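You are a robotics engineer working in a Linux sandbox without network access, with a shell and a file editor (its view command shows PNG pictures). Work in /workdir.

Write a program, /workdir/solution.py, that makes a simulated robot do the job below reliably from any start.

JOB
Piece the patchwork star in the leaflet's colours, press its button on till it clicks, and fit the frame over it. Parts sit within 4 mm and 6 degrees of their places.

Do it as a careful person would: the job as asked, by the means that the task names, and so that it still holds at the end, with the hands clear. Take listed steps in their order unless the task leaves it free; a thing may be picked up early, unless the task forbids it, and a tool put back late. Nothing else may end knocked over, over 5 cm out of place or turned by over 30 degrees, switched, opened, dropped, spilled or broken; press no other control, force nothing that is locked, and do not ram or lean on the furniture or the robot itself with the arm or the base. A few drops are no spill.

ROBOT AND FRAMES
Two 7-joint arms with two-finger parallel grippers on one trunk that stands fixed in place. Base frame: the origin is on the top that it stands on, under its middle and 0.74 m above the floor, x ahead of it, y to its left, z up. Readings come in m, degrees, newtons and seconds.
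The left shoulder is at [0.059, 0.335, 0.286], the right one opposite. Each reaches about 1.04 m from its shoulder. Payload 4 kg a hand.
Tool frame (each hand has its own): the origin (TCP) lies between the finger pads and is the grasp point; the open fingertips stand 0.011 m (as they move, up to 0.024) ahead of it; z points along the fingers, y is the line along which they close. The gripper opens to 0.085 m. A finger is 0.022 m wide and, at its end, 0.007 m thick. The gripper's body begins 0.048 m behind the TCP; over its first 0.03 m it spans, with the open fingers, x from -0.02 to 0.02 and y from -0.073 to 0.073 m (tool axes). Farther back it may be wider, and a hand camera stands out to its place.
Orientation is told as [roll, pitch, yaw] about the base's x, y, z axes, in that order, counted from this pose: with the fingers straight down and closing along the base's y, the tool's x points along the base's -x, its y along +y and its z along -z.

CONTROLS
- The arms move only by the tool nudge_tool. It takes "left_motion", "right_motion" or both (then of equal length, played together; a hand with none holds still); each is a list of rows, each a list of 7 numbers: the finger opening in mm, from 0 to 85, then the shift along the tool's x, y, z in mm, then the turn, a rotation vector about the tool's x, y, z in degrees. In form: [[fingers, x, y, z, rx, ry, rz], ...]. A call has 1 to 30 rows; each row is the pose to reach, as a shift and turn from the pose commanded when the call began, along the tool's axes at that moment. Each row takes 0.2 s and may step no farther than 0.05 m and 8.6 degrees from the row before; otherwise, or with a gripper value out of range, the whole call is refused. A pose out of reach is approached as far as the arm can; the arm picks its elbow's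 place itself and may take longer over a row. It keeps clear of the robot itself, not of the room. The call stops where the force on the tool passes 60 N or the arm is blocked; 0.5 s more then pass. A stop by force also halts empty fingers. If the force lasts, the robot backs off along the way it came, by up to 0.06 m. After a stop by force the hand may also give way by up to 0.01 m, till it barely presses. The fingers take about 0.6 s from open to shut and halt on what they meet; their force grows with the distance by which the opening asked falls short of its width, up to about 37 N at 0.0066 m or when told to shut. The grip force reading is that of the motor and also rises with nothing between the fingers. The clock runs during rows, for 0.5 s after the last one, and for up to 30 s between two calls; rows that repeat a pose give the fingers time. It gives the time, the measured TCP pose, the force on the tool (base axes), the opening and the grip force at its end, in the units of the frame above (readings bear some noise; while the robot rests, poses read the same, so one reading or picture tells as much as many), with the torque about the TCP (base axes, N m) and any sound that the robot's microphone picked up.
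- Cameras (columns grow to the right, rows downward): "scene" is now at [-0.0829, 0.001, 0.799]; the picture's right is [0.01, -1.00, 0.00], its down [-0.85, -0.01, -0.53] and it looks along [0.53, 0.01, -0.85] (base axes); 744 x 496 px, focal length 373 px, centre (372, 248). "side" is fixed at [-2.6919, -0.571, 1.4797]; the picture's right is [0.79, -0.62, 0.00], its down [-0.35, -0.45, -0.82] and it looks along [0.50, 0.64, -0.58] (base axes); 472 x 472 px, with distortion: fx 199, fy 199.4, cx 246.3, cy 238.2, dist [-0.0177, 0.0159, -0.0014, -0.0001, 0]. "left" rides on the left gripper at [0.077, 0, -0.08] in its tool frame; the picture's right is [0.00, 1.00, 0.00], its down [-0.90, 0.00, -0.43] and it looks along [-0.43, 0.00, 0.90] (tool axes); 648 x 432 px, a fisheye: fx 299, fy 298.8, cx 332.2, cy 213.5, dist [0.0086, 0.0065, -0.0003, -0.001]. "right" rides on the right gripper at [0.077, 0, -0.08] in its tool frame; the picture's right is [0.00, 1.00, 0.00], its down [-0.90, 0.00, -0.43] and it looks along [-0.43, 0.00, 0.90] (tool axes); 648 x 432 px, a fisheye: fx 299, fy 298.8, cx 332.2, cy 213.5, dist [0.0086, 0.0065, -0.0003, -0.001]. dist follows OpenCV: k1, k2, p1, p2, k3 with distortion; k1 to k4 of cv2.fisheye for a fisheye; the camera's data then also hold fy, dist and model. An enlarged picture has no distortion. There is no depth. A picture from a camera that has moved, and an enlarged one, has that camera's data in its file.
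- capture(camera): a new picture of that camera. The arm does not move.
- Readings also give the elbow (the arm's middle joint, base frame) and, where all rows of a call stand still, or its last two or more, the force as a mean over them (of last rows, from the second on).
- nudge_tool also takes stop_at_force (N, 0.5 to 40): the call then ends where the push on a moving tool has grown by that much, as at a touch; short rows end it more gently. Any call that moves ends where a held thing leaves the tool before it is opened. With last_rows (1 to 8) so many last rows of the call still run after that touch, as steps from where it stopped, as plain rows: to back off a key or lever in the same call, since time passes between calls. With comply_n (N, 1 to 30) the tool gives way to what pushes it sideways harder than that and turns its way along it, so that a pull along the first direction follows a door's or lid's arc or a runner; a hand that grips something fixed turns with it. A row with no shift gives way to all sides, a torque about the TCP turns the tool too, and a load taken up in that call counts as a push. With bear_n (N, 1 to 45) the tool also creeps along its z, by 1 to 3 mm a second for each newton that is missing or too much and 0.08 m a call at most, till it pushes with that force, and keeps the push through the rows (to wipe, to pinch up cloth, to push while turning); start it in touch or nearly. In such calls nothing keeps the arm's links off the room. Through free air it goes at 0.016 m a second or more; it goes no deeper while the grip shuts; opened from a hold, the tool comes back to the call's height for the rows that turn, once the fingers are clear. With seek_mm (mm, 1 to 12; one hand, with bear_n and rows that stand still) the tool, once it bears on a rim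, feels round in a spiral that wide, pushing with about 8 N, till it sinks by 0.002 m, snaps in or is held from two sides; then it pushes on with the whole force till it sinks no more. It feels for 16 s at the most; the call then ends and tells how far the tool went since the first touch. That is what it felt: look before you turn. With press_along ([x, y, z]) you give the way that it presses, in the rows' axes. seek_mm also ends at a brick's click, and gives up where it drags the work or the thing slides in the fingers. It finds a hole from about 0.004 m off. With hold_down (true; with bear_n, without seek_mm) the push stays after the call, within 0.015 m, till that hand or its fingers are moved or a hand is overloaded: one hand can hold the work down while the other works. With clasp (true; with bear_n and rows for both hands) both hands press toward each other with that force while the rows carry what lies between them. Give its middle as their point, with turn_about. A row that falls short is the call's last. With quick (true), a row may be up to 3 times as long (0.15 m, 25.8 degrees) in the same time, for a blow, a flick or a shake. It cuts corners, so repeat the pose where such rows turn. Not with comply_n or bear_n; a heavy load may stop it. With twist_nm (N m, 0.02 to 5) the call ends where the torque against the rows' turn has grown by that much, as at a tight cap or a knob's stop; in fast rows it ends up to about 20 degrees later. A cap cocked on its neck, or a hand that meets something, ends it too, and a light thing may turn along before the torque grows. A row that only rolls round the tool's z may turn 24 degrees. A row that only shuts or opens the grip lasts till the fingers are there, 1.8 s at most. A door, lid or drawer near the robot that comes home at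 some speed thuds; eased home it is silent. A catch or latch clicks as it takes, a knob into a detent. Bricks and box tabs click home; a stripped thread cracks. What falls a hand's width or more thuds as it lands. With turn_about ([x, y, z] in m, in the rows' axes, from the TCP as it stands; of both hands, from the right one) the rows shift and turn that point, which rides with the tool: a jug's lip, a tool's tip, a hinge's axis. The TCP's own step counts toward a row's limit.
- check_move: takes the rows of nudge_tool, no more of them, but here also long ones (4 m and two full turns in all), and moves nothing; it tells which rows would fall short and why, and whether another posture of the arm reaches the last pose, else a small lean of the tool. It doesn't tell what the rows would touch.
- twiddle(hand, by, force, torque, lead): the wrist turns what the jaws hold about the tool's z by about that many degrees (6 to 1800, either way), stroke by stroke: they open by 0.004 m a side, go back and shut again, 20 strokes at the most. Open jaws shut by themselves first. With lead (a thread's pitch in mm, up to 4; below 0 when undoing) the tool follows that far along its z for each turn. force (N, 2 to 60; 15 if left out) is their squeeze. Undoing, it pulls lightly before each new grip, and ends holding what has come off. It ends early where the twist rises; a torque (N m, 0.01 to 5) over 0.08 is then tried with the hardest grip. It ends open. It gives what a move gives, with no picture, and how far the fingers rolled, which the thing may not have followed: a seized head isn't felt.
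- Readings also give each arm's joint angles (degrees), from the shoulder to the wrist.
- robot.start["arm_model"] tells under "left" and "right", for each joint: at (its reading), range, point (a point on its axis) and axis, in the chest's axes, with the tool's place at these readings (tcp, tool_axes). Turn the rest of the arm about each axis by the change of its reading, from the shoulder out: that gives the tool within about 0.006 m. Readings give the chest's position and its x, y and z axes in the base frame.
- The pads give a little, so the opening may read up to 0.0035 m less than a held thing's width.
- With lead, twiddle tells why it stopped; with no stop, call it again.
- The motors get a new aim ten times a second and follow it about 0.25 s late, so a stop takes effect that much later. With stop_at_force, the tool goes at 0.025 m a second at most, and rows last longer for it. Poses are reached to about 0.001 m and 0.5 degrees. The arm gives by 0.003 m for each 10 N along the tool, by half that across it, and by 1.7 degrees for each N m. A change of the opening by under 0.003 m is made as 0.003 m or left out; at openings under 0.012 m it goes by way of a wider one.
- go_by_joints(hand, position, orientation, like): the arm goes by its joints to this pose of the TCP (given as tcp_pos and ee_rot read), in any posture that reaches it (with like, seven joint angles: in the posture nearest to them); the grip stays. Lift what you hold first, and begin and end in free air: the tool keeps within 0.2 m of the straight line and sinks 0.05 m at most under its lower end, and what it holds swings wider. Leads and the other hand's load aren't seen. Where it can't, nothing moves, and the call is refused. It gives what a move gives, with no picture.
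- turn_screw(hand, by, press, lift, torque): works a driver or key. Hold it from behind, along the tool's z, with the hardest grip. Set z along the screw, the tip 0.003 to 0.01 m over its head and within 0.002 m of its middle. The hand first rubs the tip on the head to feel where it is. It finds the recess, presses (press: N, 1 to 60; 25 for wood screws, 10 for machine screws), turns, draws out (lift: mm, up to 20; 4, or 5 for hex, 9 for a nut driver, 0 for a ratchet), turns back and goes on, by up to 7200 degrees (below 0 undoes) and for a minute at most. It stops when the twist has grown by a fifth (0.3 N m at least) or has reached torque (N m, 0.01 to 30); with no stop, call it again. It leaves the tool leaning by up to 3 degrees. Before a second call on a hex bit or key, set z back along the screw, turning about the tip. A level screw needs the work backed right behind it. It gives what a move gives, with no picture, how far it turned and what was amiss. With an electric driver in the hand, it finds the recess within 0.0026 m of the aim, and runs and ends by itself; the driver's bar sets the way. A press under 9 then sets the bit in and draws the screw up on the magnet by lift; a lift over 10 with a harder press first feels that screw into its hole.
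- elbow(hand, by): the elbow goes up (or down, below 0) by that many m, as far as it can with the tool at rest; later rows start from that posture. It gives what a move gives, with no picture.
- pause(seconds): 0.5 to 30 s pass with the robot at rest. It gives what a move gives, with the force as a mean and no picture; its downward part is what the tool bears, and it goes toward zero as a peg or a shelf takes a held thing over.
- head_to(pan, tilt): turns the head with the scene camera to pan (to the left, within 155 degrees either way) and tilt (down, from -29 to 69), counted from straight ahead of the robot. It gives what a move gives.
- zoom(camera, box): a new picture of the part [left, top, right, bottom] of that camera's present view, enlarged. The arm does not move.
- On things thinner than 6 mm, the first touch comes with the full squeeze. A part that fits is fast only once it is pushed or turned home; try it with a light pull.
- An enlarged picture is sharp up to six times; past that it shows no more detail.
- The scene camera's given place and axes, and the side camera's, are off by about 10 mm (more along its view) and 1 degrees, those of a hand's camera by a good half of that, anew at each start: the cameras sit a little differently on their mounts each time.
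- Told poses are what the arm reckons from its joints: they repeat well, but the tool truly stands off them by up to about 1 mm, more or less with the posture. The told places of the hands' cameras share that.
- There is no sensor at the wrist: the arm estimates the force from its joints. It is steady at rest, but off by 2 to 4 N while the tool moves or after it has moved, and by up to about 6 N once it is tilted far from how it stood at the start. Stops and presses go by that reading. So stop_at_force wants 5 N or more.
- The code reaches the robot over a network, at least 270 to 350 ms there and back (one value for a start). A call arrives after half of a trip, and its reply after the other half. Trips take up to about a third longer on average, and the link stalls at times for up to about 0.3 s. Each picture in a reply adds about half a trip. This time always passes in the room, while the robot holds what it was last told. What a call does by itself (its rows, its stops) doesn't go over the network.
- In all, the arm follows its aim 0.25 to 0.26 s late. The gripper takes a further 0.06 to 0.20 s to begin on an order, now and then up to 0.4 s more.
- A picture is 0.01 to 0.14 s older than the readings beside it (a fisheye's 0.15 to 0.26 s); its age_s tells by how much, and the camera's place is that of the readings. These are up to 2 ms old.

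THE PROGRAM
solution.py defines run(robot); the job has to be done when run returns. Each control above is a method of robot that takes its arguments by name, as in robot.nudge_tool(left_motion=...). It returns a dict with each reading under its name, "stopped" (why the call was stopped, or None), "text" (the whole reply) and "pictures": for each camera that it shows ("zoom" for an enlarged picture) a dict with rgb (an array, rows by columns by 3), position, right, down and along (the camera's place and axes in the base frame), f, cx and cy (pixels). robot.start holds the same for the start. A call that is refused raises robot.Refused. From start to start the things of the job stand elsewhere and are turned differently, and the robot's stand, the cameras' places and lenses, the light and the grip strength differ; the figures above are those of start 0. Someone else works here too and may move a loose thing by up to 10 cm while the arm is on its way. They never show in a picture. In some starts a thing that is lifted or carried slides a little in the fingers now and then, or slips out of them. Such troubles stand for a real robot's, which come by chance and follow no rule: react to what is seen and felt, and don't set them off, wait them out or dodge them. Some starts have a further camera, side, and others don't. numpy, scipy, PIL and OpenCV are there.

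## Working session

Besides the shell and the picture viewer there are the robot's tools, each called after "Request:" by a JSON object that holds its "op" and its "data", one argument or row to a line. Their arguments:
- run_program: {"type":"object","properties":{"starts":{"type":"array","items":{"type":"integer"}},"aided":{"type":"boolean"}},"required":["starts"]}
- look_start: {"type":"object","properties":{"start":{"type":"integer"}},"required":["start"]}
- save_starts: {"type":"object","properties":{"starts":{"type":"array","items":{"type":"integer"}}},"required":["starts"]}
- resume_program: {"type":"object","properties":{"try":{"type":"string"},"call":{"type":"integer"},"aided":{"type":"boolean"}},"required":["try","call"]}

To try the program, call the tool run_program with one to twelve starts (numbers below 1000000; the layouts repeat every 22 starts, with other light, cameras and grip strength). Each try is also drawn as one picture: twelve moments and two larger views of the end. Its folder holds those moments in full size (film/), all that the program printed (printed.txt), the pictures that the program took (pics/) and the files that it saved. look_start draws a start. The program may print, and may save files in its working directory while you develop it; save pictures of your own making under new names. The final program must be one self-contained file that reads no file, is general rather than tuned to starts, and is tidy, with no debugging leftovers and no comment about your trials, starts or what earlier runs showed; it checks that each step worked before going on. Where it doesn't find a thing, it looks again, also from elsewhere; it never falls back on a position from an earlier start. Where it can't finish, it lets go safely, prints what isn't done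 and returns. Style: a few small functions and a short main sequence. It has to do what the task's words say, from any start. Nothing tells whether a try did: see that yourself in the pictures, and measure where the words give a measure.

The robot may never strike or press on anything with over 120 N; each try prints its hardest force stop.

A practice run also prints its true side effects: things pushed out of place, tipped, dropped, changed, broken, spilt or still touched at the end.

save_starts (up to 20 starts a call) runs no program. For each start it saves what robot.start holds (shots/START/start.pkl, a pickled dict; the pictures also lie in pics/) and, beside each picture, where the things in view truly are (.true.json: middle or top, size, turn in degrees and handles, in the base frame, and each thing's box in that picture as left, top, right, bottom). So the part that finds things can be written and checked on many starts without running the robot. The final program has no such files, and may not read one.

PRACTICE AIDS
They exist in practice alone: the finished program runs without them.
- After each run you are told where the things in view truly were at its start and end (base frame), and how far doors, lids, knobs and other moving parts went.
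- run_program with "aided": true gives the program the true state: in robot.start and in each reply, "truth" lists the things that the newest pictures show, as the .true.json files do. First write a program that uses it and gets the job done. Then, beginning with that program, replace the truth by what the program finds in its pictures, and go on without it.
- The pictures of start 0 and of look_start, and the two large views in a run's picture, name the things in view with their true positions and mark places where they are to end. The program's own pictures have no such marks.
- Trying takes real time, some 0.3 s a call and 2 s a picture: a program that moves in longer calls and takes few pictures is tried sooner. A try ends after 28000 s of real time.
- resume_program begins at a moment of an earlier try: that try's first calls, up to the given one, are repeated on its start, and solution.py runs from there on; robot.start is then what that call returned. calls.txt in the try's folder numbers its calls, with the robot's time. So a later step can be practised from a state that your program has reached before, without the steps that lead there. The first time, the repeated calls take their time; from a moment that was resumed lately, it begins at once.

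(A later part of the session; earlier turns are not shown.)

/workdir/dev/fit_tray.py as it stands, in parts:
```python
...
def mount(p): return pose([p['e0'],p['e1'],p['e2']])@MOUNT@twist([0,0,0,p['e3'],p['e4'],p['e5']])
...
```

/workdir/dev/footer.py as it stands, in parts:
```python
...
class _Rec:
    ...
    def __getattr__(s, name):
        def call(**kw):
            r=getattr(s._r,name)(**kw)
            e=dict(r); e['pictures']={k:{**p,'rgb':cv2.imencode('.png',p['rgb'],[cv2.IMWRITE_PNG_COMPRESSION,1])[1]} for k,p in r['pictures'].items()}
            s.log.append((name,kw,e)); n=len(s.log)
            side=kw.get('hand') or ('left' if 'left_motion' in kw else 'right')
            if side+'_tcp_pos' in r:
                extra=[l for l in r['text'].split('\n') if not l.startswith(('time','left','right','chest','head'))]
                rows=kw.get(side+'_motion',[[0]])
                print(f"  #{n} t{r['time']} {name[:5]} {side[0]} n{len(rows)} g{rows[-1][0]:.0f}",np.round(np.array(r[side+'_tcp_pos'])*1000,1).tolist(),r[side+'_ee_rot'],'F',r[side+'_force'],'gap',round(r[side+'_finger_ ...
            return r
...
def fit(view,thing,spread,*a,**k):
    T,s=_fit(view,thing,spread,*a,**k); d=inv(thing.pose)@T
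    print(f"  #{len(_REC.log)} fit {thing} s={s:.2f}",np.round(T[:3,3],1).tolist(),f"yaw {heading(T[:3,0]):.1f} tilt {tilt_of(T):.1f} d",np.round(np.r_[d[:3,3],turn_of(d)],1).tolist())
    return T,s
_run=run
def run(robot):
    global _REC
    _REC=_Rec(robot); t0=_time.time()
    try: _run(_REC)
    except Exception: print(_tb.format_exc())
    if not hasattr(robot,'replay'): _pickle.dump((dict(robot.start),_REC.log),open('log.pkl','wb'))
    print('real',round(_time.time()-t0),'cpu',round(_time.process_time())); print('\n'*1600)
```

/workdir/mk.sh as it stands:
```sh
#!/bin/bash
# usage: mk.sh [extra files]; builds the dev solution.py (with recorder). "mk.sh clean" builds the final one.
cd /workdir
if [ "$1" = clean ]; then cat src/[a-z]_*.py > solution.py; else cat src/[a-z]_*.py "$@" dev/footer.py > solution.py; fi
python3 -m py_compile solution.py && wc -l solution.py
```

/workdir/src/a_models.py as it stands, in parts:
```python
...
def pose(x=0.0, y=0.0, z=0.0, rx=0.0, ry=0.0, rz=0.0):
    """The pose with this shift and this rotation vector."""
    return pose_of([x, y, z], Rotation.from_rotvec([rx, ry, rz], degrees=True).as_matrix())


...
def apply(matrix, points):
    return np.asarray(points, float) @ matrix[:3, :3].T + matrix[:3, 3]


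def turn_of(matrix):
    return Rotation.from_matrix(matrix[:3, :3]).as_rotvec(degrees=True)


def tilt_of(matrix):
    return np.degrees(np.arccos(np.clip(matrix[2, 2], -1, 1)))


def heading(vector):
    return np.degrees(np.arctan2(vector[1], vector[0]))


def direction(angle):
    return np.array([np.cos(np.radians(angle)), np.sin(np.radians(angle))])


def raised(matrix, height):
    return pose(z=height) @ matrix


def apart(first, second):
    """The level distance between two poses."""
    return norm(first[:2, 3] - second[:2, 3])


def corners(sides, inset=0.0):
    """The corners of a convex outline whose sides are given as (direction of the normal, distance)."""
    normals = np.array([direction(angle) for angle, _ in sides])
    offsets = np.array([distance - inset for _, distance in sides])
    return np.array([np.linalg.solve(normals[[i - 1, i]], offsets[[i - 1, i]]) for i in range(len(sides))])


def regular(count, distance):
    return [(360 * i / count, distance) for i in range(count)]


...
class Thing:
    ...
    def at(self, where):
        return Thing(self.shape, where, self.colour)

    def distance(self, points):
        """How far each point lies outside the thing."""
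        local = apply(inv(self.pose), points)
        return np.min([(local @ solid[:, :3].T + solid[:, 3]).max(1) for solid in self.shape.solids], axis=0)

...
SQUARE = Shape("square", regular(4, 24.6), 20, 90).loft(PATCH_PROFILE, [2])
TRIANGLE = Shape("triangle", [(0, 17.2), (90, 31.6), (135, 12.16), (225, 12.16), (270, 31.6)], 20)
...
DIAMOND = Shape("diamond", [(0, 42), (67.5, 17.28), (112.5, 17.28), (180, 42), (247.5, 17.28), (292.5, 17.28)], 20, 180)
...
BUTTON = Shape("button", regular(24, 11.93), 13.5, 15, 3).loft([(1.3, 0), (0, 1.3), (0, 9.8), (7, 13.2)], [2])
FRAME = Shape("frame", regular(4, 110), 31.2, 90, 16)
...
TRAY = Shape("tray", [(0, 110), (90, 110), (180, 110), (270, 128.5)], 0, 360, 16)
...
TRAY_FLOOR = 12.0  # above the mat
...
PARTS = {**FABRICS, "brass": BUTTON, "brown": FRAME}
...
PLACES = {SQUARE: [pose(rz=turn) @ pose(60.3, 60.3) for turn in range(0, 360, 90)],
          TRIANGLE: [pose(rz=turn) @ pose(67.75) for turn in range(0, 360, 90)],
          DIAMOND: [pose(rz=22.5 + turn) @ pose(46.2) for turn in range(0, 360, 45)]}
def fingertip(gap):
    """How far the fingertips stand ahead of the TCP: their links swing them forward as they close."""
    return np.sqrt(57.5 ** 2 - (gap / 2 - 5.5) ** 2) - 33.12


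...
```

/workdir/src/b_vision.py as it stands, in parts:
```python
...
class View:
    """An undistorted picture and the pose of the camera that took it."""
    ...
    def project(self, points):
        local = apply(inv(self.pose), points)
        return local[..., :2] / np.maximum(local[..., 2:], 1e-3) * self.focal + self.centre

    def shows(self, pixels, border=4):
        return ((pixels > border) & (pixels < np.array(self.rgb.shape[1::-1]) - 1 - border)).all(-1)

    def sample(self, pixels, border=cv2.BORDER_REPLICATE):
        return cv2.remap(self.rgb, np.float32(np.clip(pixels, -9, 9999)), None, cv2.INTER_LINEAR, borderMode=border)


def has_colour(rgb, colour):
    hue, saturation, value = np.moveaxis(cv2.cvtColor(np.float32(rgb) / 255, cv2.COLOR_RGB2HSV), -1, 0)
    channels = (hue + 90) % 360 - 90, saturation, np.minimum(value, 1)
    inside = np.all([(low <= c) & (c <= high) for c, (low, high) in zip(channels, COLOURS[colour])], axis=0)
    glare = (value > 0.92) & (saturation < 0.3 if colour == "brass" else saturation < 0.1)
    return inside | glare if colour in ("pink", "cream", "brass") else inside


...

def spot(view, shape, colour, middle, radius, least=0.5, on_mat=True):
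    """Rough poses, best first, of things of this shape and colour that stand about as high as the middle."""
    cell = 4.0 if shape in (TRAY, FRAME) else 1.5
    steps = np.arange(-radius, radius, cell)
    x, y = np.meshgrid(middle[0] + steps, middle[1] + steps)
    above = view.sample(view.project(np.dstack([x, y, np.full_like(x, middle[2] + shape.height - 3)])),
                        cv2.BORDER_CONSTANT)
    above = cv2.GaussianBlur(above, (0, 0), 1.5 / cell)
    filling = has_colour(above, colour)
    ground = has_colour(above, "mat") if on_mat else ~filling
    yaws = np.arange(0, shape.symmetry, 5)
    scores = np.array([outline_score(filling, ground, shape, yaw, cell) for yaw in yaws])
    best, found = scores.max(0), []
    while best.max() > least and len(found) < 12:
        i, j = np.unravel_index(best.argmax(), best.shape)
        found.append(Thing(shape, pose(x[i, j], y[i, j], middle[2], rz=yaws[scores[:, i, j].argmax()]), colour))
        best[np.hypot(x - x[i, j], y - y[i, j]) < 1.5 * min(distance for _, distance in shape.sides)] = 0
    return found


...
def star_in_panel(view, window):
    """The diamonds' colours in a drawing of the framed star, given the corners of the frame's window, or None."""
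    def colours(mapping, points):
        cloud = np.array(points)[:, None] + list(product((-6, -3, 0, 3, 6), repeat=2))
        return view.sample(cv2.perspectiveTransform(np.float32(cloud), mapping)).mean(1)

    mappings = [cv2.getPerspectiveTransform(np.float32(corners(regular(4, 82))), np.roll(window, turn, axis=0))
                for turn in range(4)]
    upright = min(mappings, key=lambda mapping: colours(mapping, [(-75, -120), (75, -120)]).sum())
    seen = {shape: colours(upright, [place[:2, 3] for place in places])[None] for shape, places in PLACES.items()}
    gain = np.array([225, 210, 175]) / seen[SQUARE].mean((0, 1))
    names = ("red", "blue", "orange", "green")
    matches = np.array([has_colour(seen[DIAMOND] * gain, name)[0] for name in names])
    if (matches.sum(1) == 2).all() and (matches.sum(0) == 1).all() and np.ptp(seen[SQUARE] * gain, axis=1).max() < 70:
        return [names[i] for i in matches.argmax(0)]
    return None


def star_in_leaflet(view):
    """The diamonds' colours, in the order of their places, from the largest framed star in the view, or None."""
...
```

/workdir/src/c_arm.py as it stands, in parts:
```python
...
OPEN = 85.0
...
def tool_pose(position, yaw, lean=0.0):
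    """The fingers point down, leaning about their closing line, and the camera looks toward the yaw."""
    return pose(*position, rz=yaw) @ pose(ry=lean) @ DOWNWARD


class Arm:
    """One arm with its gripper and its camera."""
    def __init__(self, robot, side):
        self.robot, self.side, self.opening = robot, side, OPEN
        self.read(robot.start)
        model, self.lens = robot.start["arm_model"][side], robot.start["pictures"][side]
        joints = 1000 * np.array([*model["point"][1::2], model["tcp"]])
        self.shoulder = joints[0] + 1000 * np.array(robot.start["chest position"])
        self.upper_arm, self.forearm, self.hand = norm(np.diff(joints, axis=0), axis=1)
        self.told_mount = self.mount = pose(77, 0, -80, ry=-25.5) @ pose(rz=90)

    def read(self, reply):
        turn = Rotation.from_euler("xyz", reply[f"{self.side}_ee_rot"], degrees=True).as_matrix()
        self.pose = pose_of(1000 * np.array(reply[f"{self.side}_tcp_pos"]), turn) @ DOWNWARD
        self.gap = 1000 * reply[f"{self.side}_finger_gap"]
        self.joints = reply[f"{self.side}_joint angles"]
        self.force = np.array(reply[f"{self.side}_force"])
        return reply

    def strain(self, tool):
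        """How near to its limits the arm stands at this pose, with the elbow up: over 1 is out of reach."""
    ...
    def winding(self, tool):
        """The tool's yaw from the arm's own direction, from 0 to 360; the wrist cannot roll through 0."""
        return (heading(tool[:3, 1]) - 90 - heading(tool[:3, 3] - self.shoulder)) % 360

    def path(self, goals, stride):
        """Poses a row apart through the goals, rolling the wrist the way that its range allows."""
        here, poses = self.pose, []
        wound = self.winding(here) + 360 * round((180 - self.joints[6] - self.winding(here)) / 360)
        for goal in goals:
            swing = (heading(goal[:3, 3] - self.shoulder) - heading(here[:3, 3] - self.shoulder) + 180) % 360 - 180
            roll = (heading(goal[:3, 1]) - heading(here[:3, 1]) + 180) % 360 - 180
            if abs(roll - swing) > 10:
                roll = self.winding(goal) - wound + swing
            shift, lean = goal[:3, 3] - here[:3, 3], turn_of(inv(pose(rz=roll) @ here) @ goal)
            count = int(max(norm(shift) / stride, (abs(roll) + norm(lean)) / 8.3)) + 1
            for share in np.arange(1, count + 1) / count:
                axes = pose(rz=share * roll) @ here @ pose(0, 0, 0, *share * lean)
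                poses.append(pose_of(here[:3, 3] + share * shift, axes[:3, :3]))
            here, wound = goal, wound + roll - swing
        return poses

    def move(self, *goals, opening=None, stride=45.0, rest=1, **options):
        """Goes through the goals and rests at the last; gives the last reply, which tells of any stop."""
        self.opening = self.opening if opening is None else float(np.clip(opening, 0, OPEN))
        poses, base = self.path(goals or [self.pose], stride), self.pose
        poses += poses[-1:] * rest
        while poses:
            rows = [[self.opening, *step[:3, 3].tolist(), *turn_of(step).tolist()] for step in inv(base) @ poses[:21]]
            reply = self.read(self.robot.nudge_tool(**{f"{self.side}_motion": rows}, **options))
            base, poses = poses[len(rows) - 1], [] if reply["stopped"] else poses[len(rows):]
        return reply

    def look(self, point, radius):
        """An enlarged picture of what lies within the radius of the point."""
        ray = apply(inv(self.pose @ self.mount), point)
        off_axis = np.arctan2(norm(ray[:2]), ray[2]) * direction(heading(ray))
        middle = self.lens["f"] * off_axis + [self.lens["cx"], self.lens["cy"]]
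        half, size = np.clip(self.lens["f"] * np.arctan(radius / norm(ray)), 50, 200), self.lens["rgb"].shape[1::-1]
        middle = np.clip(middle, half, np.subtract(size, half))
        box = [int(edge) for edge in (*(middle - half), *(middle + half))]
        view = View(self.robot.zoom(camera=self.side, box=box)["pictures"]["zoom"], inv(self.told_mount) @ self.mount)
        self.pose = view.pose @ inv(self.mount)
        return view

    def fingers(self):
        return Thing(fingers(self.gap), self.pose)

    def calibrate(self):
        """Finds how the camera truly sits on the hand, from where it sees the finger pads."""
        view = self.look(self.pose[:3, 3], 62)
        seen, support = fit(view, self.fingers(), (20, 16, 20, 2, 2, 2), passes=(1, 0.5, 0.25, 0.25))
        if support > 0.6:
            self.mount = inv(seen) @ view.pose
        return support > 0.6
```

View /workdir/tmp/m.png

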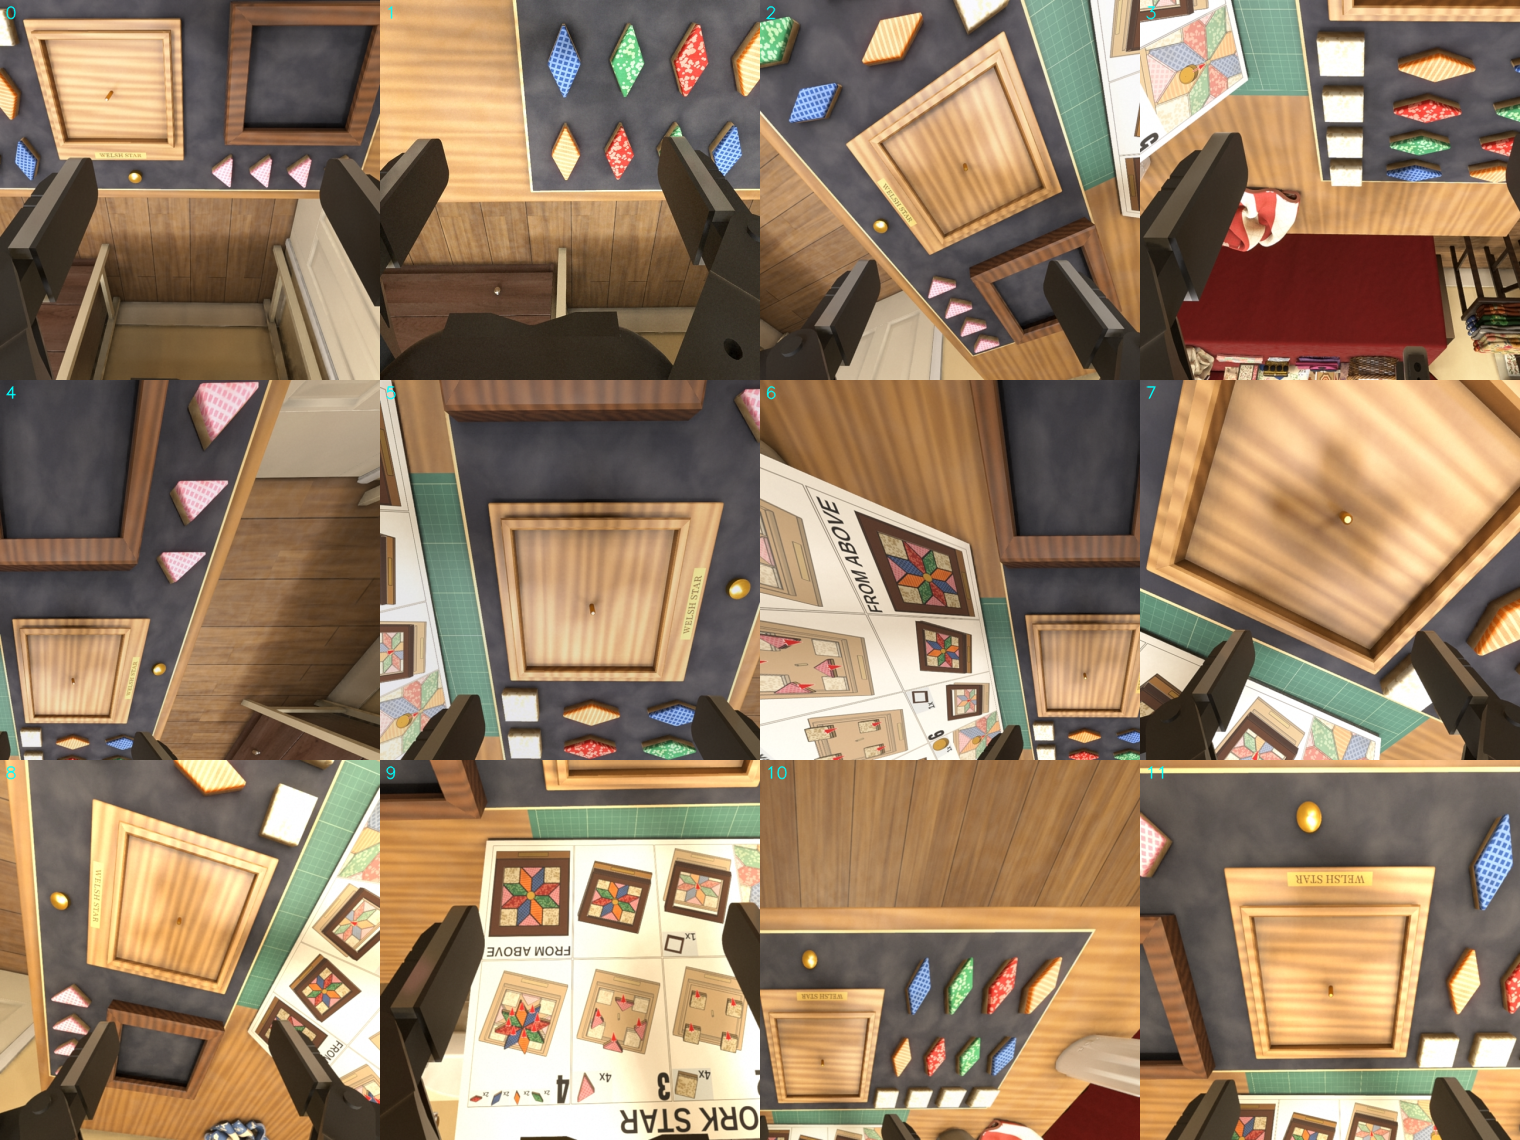

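```bash
cd /workdir; python3 - <<'E'
import re
p='src/b_vision.py'; s=open(p).read()
s=s.replace('''    mappings = [cv2.getPerspectiveTransform(np.float32(corners(regular(4, 82))), np.roll(window, turn, axis=0))
                for turn in range(4)]
    upright = min(mappings, key=lambda mapping: colours(mapping, [(-75, -120), (75, -120)]).sum())
''','''    heights = view.rays(window)[:, 2]
    window = np.roll(window, -np.argmin(heights + np.roll(heights, 1)), axis=0)  # the name plate is drawn lowest
    upright = cv2.getPerspectiveTransform(np.float32(corners(regular(4, 82))), window)
''')
s=s.replace('''    def shows(self, pixels''','''    def rays(self, pixels):
        local = np.c_[(pixels - self.centre) / self.focal, np.ones(len(pixels))]
        return local @ self.pose[:3, :3].T / norm(local, axis=1, keepdims=True)

    def shows(self, pixels''')
s=s.replace('''def spot(view, shape, colour, middle, radius, least=0.5, on_mat=True):
    """Rough poses, best first, of things of this shape and colour that stand about as high as the middle."""''','''def spot(view, shape, colour, middle, radius, least=0.5):
    """Things of this shape and colour that stand about as high as the middle: (score, rough thing), best first."""''')
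s=s.replace('''has_colour(above, "mat") if on_mat else ~filling''','''has_colour(above, "mat") if shape is TRAY else ~filling''')
s=s.replace('''        found.append(Thing(shape, pose(x[i, j], y[i, j], middle[2], rz=yaws[scores[:, i, j].argmax()]), colour))
''','''        where = pose(x[i, j], y[i, j], middle[2], rz=yaws[scores[:, i, j].argmax()])
        found.append((best[i, j], Thing(shape, where, colour)))
''')
open(p,'w').write(s)

p='src/c_arm.py'; s=open(p).read()
s=s.replace('''        self.read(robot.start)
''','''        self.read(robot.start)
        self.aim = self.pose
''')
s=s.replace("here, poses = self.pose, []","here, poses = self.aim, []")
a=s.index("        poses, base = self.path("); b=s.index("    def look(")
s=s[:a]+'''        poses = self.path(goals or [self.aim], stride)
        poses += poses[-1:] * rest
        while poses:
            steps = inv(self.aim) @ poses[:21]
            rows = [[self.opening, *step[:3, 3].tolist(), *turn_of(step).tolist()] for step in steps]
            reply = self.read(self.robot.nudge_tool(**{f"{self.side}_motion": rows}, **options))
            self.aim, poses = (self.pose, []) if reply["stopped"] else (poses[len(rows) - 1], poses[len(rows):])
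        return reply

'''+s[b:]
s=s.replace('''        half, size = np.clip(self.lens["f"] * np.arctan(radius / norm(ray)), 50, 200), self.lens["rgb"].shape[1::-1]
        middle = np.clip(middle, half, np.subtract(size, half))
''','''        half = np.clip(self.lens["f"] * np.arctan(radius / norm(ray)), 50, 200)
        border = half + np.array([70, 0])
        middle = np.clip(middle, border, self.lens["rgb"].shape[1::-1] - border)
''')
s=s.replace("view = self.look(self.pose[:3, 3], 62)","view = self.look(self.pose[:3, 3], self.gap / 2 + 35)")
open(p,'w').write(s)
E
cat > dev/x3.py <<'E'

# shape: its width between the pads, the height of the fingertips on it, and poses whose y axis is a closing line
GRIPS = {SQUARE: (49.2, 12, [pose(rz=turn) for turn in range(0, 360, 90)]),
         TRIANGLE: (34.4, 12, [pose(rz=turn) for turn in (90, 270)]),
         DIAMOND: (34.56, 12, [pose(rz=turn) for turn in (22.5, 157.5, 202.5, 337.5)]),
         BUTTON: (23.9, 2.5, [pose(rz=turn) for turn in range(0, 360, 30)]),
         FRAME: (27.65, 21.5, [pose(rz=turn) @ pose(y=96.2, rz=flip) for turn in range(0, 360, 90) for flip in (0, 180)])}
SIGHT = pose(77, 0, -80, ry=-10)
CARRY = 40

class Bench:
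    def __init__(self, robot):
        self.robot, self.arms = robot, [Arm(robot, "left"), Arm(robot, "right")]
        self.arm, self.tray, self.loose, self.laid = None, None, [], []
    def fixtures(self):
        return [self.tray, *(part.at(self.tray.pose @ part.pose) for part in self.laid)]
    def use(self, arm):
        if arm is self.arm: return
        for other in self.arms:
            if other is not arm:
                out = 20 * np.sign(other.shoulder[1])
                other.move(raised(other.aim, max(0, 260 - other.aim[2, 3])), tool_pose([*(other.shoulder[:2] + 400 * direction(out)), 370], out + np.clip(other.winding(other.aim), 60, 300)))
        self.arm = arm
        arm.move(self.viewpoint(self.tray.pose[:3, 3], 340, [arm])[1], opening=OPEN)
        arm.read(self.robot.elbow(hand=arm.side, by=0.2))
    def viewpoint(self, point, distance, arms, yaws=None):
        yaws = yaws or [heading(self.tray.pose[:3, 0]) + t for t in (90, 270)]
        options = [(arm, tool_pose(point, yaw, slant) @ pose(z=-distance) @ inv(SIGHT), slant) for arm, yaw, slant in product(arms, yaws, (0, 15, -15, 30, -30))]
        return min(options, key=lambda o: max(o[0].strain(o[1]), 0.85) + abs(o[2]) / 200 + 0.2 * (o[0] is not self.arm) + abs(o[0].winding(o[1]) - 180) / 2000)[:2]
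    def overlook(self, point, distance, radius):
        arm, tool = self.viewpoint(point, distance, self.arms)
        self.use(arm); arm.move(tool, opening=OPEN)
        return arm.look(point, radius)
    def hover(self, where):
        return raised(where, self.tray.pose[2, 3] + CARRY - where[2, 3])

def find_tray(b):
    b.tray = spot(View(b.robot.start['pictures']['scene']), TRAY, 'wooden', (450, 0, 20), 600, 0.35)[0][1]
    for _ in range(2):
        view = b.overlook(b.tray.pose[:3, 3], 340, 220)
        b.arm.calibrate(); view = b.arm.look(b.tray.pose[:3, 3], 220)
        print('mount', np.round(b.arm.mount[:3,3]-b.arm.told_mount[:3,3],2),np.round(turn_of(inv(b.arm.told_mount)@b.arm.mount),2))
        rough = spot(view, TRAY, 'wooden', b.tray.pose[:3, 3], 220, .35)[0][1]
        res = [fit(view, rough.at(rough.pose @ pose(y=-9.25, rz=t) @ pose(y=9.25)), (8, 8, 8, 0, 0, 4), [b.arm.fingers()]) for t in range(0, 360, 90)]
        strip = [[(x, -120, 0) for x in range(-100, 101, 10)]]
        b.tray.pose = max(res, key=lambda r: r[1] - has_colour(view.sample(view.project(apply(r[0], strip))), 'mat').mean())[0]

def survey(b):
    found = []
    for x in (290, 0, -290):
        p = apply(b.tray.pose, [x, -40, -TRAY_FLOOR]); view = b.overlook(p, 400, 240)
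        for colour, shape in PARTS.items():
            found += spot(view, shape, colour, p, 250, .4)
    b.loose = []
    for score, part in sorted(found, key=lambda f: -f[0]):
        ok = all(apart(part.pose, o.pose) > 35 for o in b.loose) and b.tray.distance(part.pose[None, :3, 3] + [0, 0, 5])[0] > 5
        print('cand', part, round(float(score), 2), np.int32(apply(inv(b.tray.pose), part.pose[:3, 3])[:2]), ok)
        if ok and score > .55 and sum(o.colour == part.colour for o in b.loose) < {SQUARE: 4, TRIANGLE: 4, DIAMOND: 2}.get(part.shape, 1): b.loose.append(part)

def plan(b, part, places):
    width, height, lines = GRIPS[part.shape]
    options = []
    for arm, line, lean in product(b.arms, lines, (0, 8, 16, 24, 30, -8, -16)):
        grip = line @ tool_pose([0, 0, height], 0, lean) @ pose(z=-fingertip(width))
        start = b.hover(part.pose) @ grip; s0 = max(arm.strain(start), arm.strain(part.pose @ grip))
        if s0 > 1: continue
        for (i, place), turn in product(enumerate(places), range(0, 360, max(part.shape.symmetry, 45))):
            end = b.hover(b.tray.pose @ place @ pose(rz=turn)) @ grip; s1 = arm.strain(end)
            roll = abs(arm.winding(start) - arm.winding(end)) + abs(arm.winding(start) - arm.winding(arm.aim)) / 2
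            cam = apply(inv(b.tray.pose) @ start, [100, 0, -70])[1]
            if s1 <= 1: options.append((max(s0, .8) + max(s1, .8) + abs(lean) / 50 + roll / 2000 + 0.3 * (arm is not b.arm) + (cam > 170), arm, grip, i, place @ pose(rz=turn), lean, s0, s1))
    o = min(options, key=lambda o: o[0]); print('plan', part, o[1].side, 'lean', o[5], np.round([o[0], o[6], o[7]], 2))
    return o[1:5]

def v6(T): return np.round(np.r_[T[:3,3],turn_of(T)],1).tolist()

def put(b, colour, places):
    part = min((p for p in b.loose if p.colour == colour), key=lambda p: apart(p.pose, b.tray.pose)); b.loose.remove(part)
    arm, grip, i, place = plan(b, part, places); width, height, _ = GRIPS[part.shape]; places.pop(i)
    size = 200 if part.shape is FRAME else 30 if part.shape is BUTTON else 55
    b.use(arm)
    arm.move(b.hover(part.pose) @ grip, opening=width + 16)
    view = arm.look(apply(part.pose, [0, 0, 10]), size + 15)
    part.pose, s = fit(view, part, (7, 7, 0, 0, 0, 0 if part.shape is BUTTON else 8), [arm.fingers(), *b.loose, b.tray])
    arm.move(raised(part.pose @ grip, 16), rest=0)
    r = arm.move(part.pose @ grip, stop_at_force=12, stride=4)
    arm.move(opening=width - 8)
    view = arm.look(apply(part.pose, [0, 0, 10]), size)
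    T, s = fit(view, part, (3, 3, 0, 0, 0, 0 if part.shape is BUTTON else 3), [arm.fingers(), *b.loose, b.tray])
    held = inv(arm.pose) @ T; print('held-nominal', v6(grip @ held))
    arm.move(b.hover(part.pose) @ grip, b.hover(b.tray.pose @ place) @ inv(held), stride=35)
    view = arm.look(apply(arm.pose @ held, [0, 0, 10]), size)
    T, s = fit(view, part.at(arm.pose @ held), (3, 3, 3, 4, 4, 0 if part.shape is BUTTON else 3), [arm.fingers()])
    if part.shape is FRAME: held = inv(arm.pose) @ T
    view = arm.look(b.tray.pose[:3, 3], 200)
    b.tray.pose, s = fit(view, b.tray, (3, 3, 1.5, 0, 0, 1.5), [arm.fingers(), part.at(arm.pose @ held), *b.fixtures()[1:]])
    goal = b.tray.pose @ place @ inv(held)
    lift = {SQUARE: 15 - height, TRIANGLE: 15 - height + 8 * np.sin(np.radians(180 - tilt_of(goal))), DIAMOND: 21 - height}.get(part.shape, 0)
    arm.move(raised(goal, {BUTTON: 11, FRAME: 24}.get(part.shape, 30)))
    if part.shape is BUTTON:
        arm.look(apply(arm.pose @ held, [0, 0, 0]), size)
        arm.move(raised(goal, 3), stop_at_force=15, stride=1)
        arm.look(apply(arm.pose @ held, [0, 0, 0]), size)
        for dz in (0, -3, -6, -9, -12):
            r = arm.move(raised(goal, dz), stride=1)
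            if 'click' in r['text']: break
        arm.look(apply(arm.pose @ held, [0, 0, 0]), size)
        arm.move(goal, stride=2)
    else:
        arm.move(raised(goal, lift), stop_at_force=12, stride=3)
        print('err', v6(inv(raised(goal, lift)) @ arm.pose))
        arm.look(apply(arm.pose @ held, [0, 0, 10]), size)
    arm.move(opening=width + 8)
    arm.move(raised(goal, 40), opening=width + 20)
    view = arm.look(apply(b.tray.pose @ place, [0, 0, 15]), size + 10)
    T, s = fit(view, part.at(b.tray.pose @ place), (3, 3, 3, 3, 3, 0 if part.shape is BUTTON else 4), [arm.fingers(), *b.fixtures()])
    b.laid.append(part.at(place))

def run(robot):
    b = Bench(robot)
    for a in b.arms:
        a.calibrate(); print('mount',a.side,np.round(a.mount[:3,3]-a.told_mount[:3,3],2),np.round(turn_of(inv(a.told_mount)@a.mount),2))
    find_tray(b)
    b.arm.move(b.tray.pose @ tool_pose([60, 20, 220], 90, -20))
    star = star_in_leaflet(b.arm.look(apply(b.tray.pose, [80, 270, 50]), 200)); print('STAR', star)
    survey(b)
    steps = [('cream', list(PLACES[SQUARE])), ('pink', list(PLACES[TRIANGLE]))] + [(c, [p]) for c, p in zip(star, PLACES[DIAMOND])] + [('brass', [pose(z=20)]), ('brown', [pose()])]
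    for colour, places in steps:
        while places: put(b, colour, places)
    b.overlook(b.tray.pose[:3, 3], 300, 150)
E
python3 - <<'E'
p='/workdir/dev/footer.py'; s=open(p).read()
s=s.replace("print('\\n'*1600)","print(' '*3000+'end')")
s=s.replace("_run=run\n","""_move=Arm.move
def _mv(s,*a,**k):
    r=_move(s,*a,**k); print('      off-aim',np.round(s.pose[:3,3]-s.aim[:3,3],1).tolist(),np.round(turn_of(s.pose@inv(s.aim)),1).tolist()); return r
Arm.move=_mv
_run=run
""")
open(p,'w').write(s)
E
./mk.sh dev/x3.py
```

```text
636 solution.py
```

Request:
{"op": "run_program", "data": {
  "starts": [0]
}}

```text
start 0: the program ran to its end; ended at 183 s after 126 calls; force stops 0; side effects: none; picture: runs/009_start0/film.png
truly, at the start (base frame, m): cream square patch middle [0.127, -0.12, 0.019], turned 45.0 degrees; cream square patch middle [0.184, -0.064, 0.019], turned 45.0 degrees; cream square patch middle [0.24, -0.007, 0.019], turned 45.0 degrees; cream square patch middle [0.297, 0.049, 0.019], turned 45.0 degrees; pink triangle patch middle [0.715, 0.104, 0.019], turned 45.0 degrees; pink triangle patch middle [0.763, 0.152, 0.019], turned 45.0 degrees; pink triangle patch middle [0.811, 0.2, 0.019], turned 45.0 degrees; pink triangle patch middle [0.859, 0.248, 0.019], turned 45.0 degrees; red diamond patch middle [0.35, -0.227, 0.019], turned 135.0 degrees; blue diamond patch middle [0.209, -0.187, 0.019], turned 135.0 degrees; orange diamond patch middle [0.361, -0.035, 0.019], turned 135.0 degrees; green diamond patch middle [0.401, -0.176, 0.019], turned 135.0 degrees; red diamond patch middle [0.31, -0.086, 0.019], turned 135.0 degrees; blue diamond patch middle [0.452, -0.125, 0.019], turned 135.0 degrees; orange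 diamond patch middle [0.299, -0.278, 0.019], turned 135.0 degrees; green diamond patch middle [0.26, -0.136, 0.019], turned 135.0 degrees
truly, at the end (base frame, m): cream square patch middle [0.541, 0.072, 0.031], turned 129.0 degrees; cream square patch middle [0.476, 0.174, 0.031], turned 135.0 degrees; cream square patch middle [0.393, 0.09, 0.031], turned 45.0 degrees; cream square patch middle [0.477, 0.003, 0.031], turned 43.0 degrees; pink triangle patch middle [0.525, 0.136, 0.031], turned 45.0 degrees; pink triangle patch middle [0.511, 0.043, 0.035], turned -45.0 degrees; pink triangle patch middle [0.43, 0.137, 0.031], turned 134.0 degrees; pink triangle patch middle [0.859, 0.248, 0.019], turned 45.0 degrees; red diamond patch middle [0.35, -0.227, 0.019], turned 135.0 degrees; blue diamond patch middle [0.209, -0.187, 0.019], turned 135.0 degrees; orange diamond patch middle [0.361, -0.035, 0.019], turned 135.0 degrees; green diamond patch middle [0.401, -0.176, 0.019], turned 135.0 degrees; red diamond patch middle [0.31, -0.086, 0.019], turned 135.0 degrees; blue diamond patch middle [0.452, -0.125, 0.019], turned 135.0 degrees; orange diamond patch middle [0.299, -0.278, 0.019], turned 135.0 degrees; green diamond patch middle [0.26, -0.136, 0.019], turned 135.0 degrees
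                                                                                                                                                                                                                                                                                                                                                                                                                                                                                                                                                                                                                                                                                                                                                                                                                                                                                                                                                                                                                                                                                                                                                                                                                                                                                                                                                                                                                                                                                                                                                                                                                                                                                                                                                                                                                                                                                                                                                                                                                                                                                                                                                                                                                                                                                                                                                                                                                                                                                                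                                                                                                end
```

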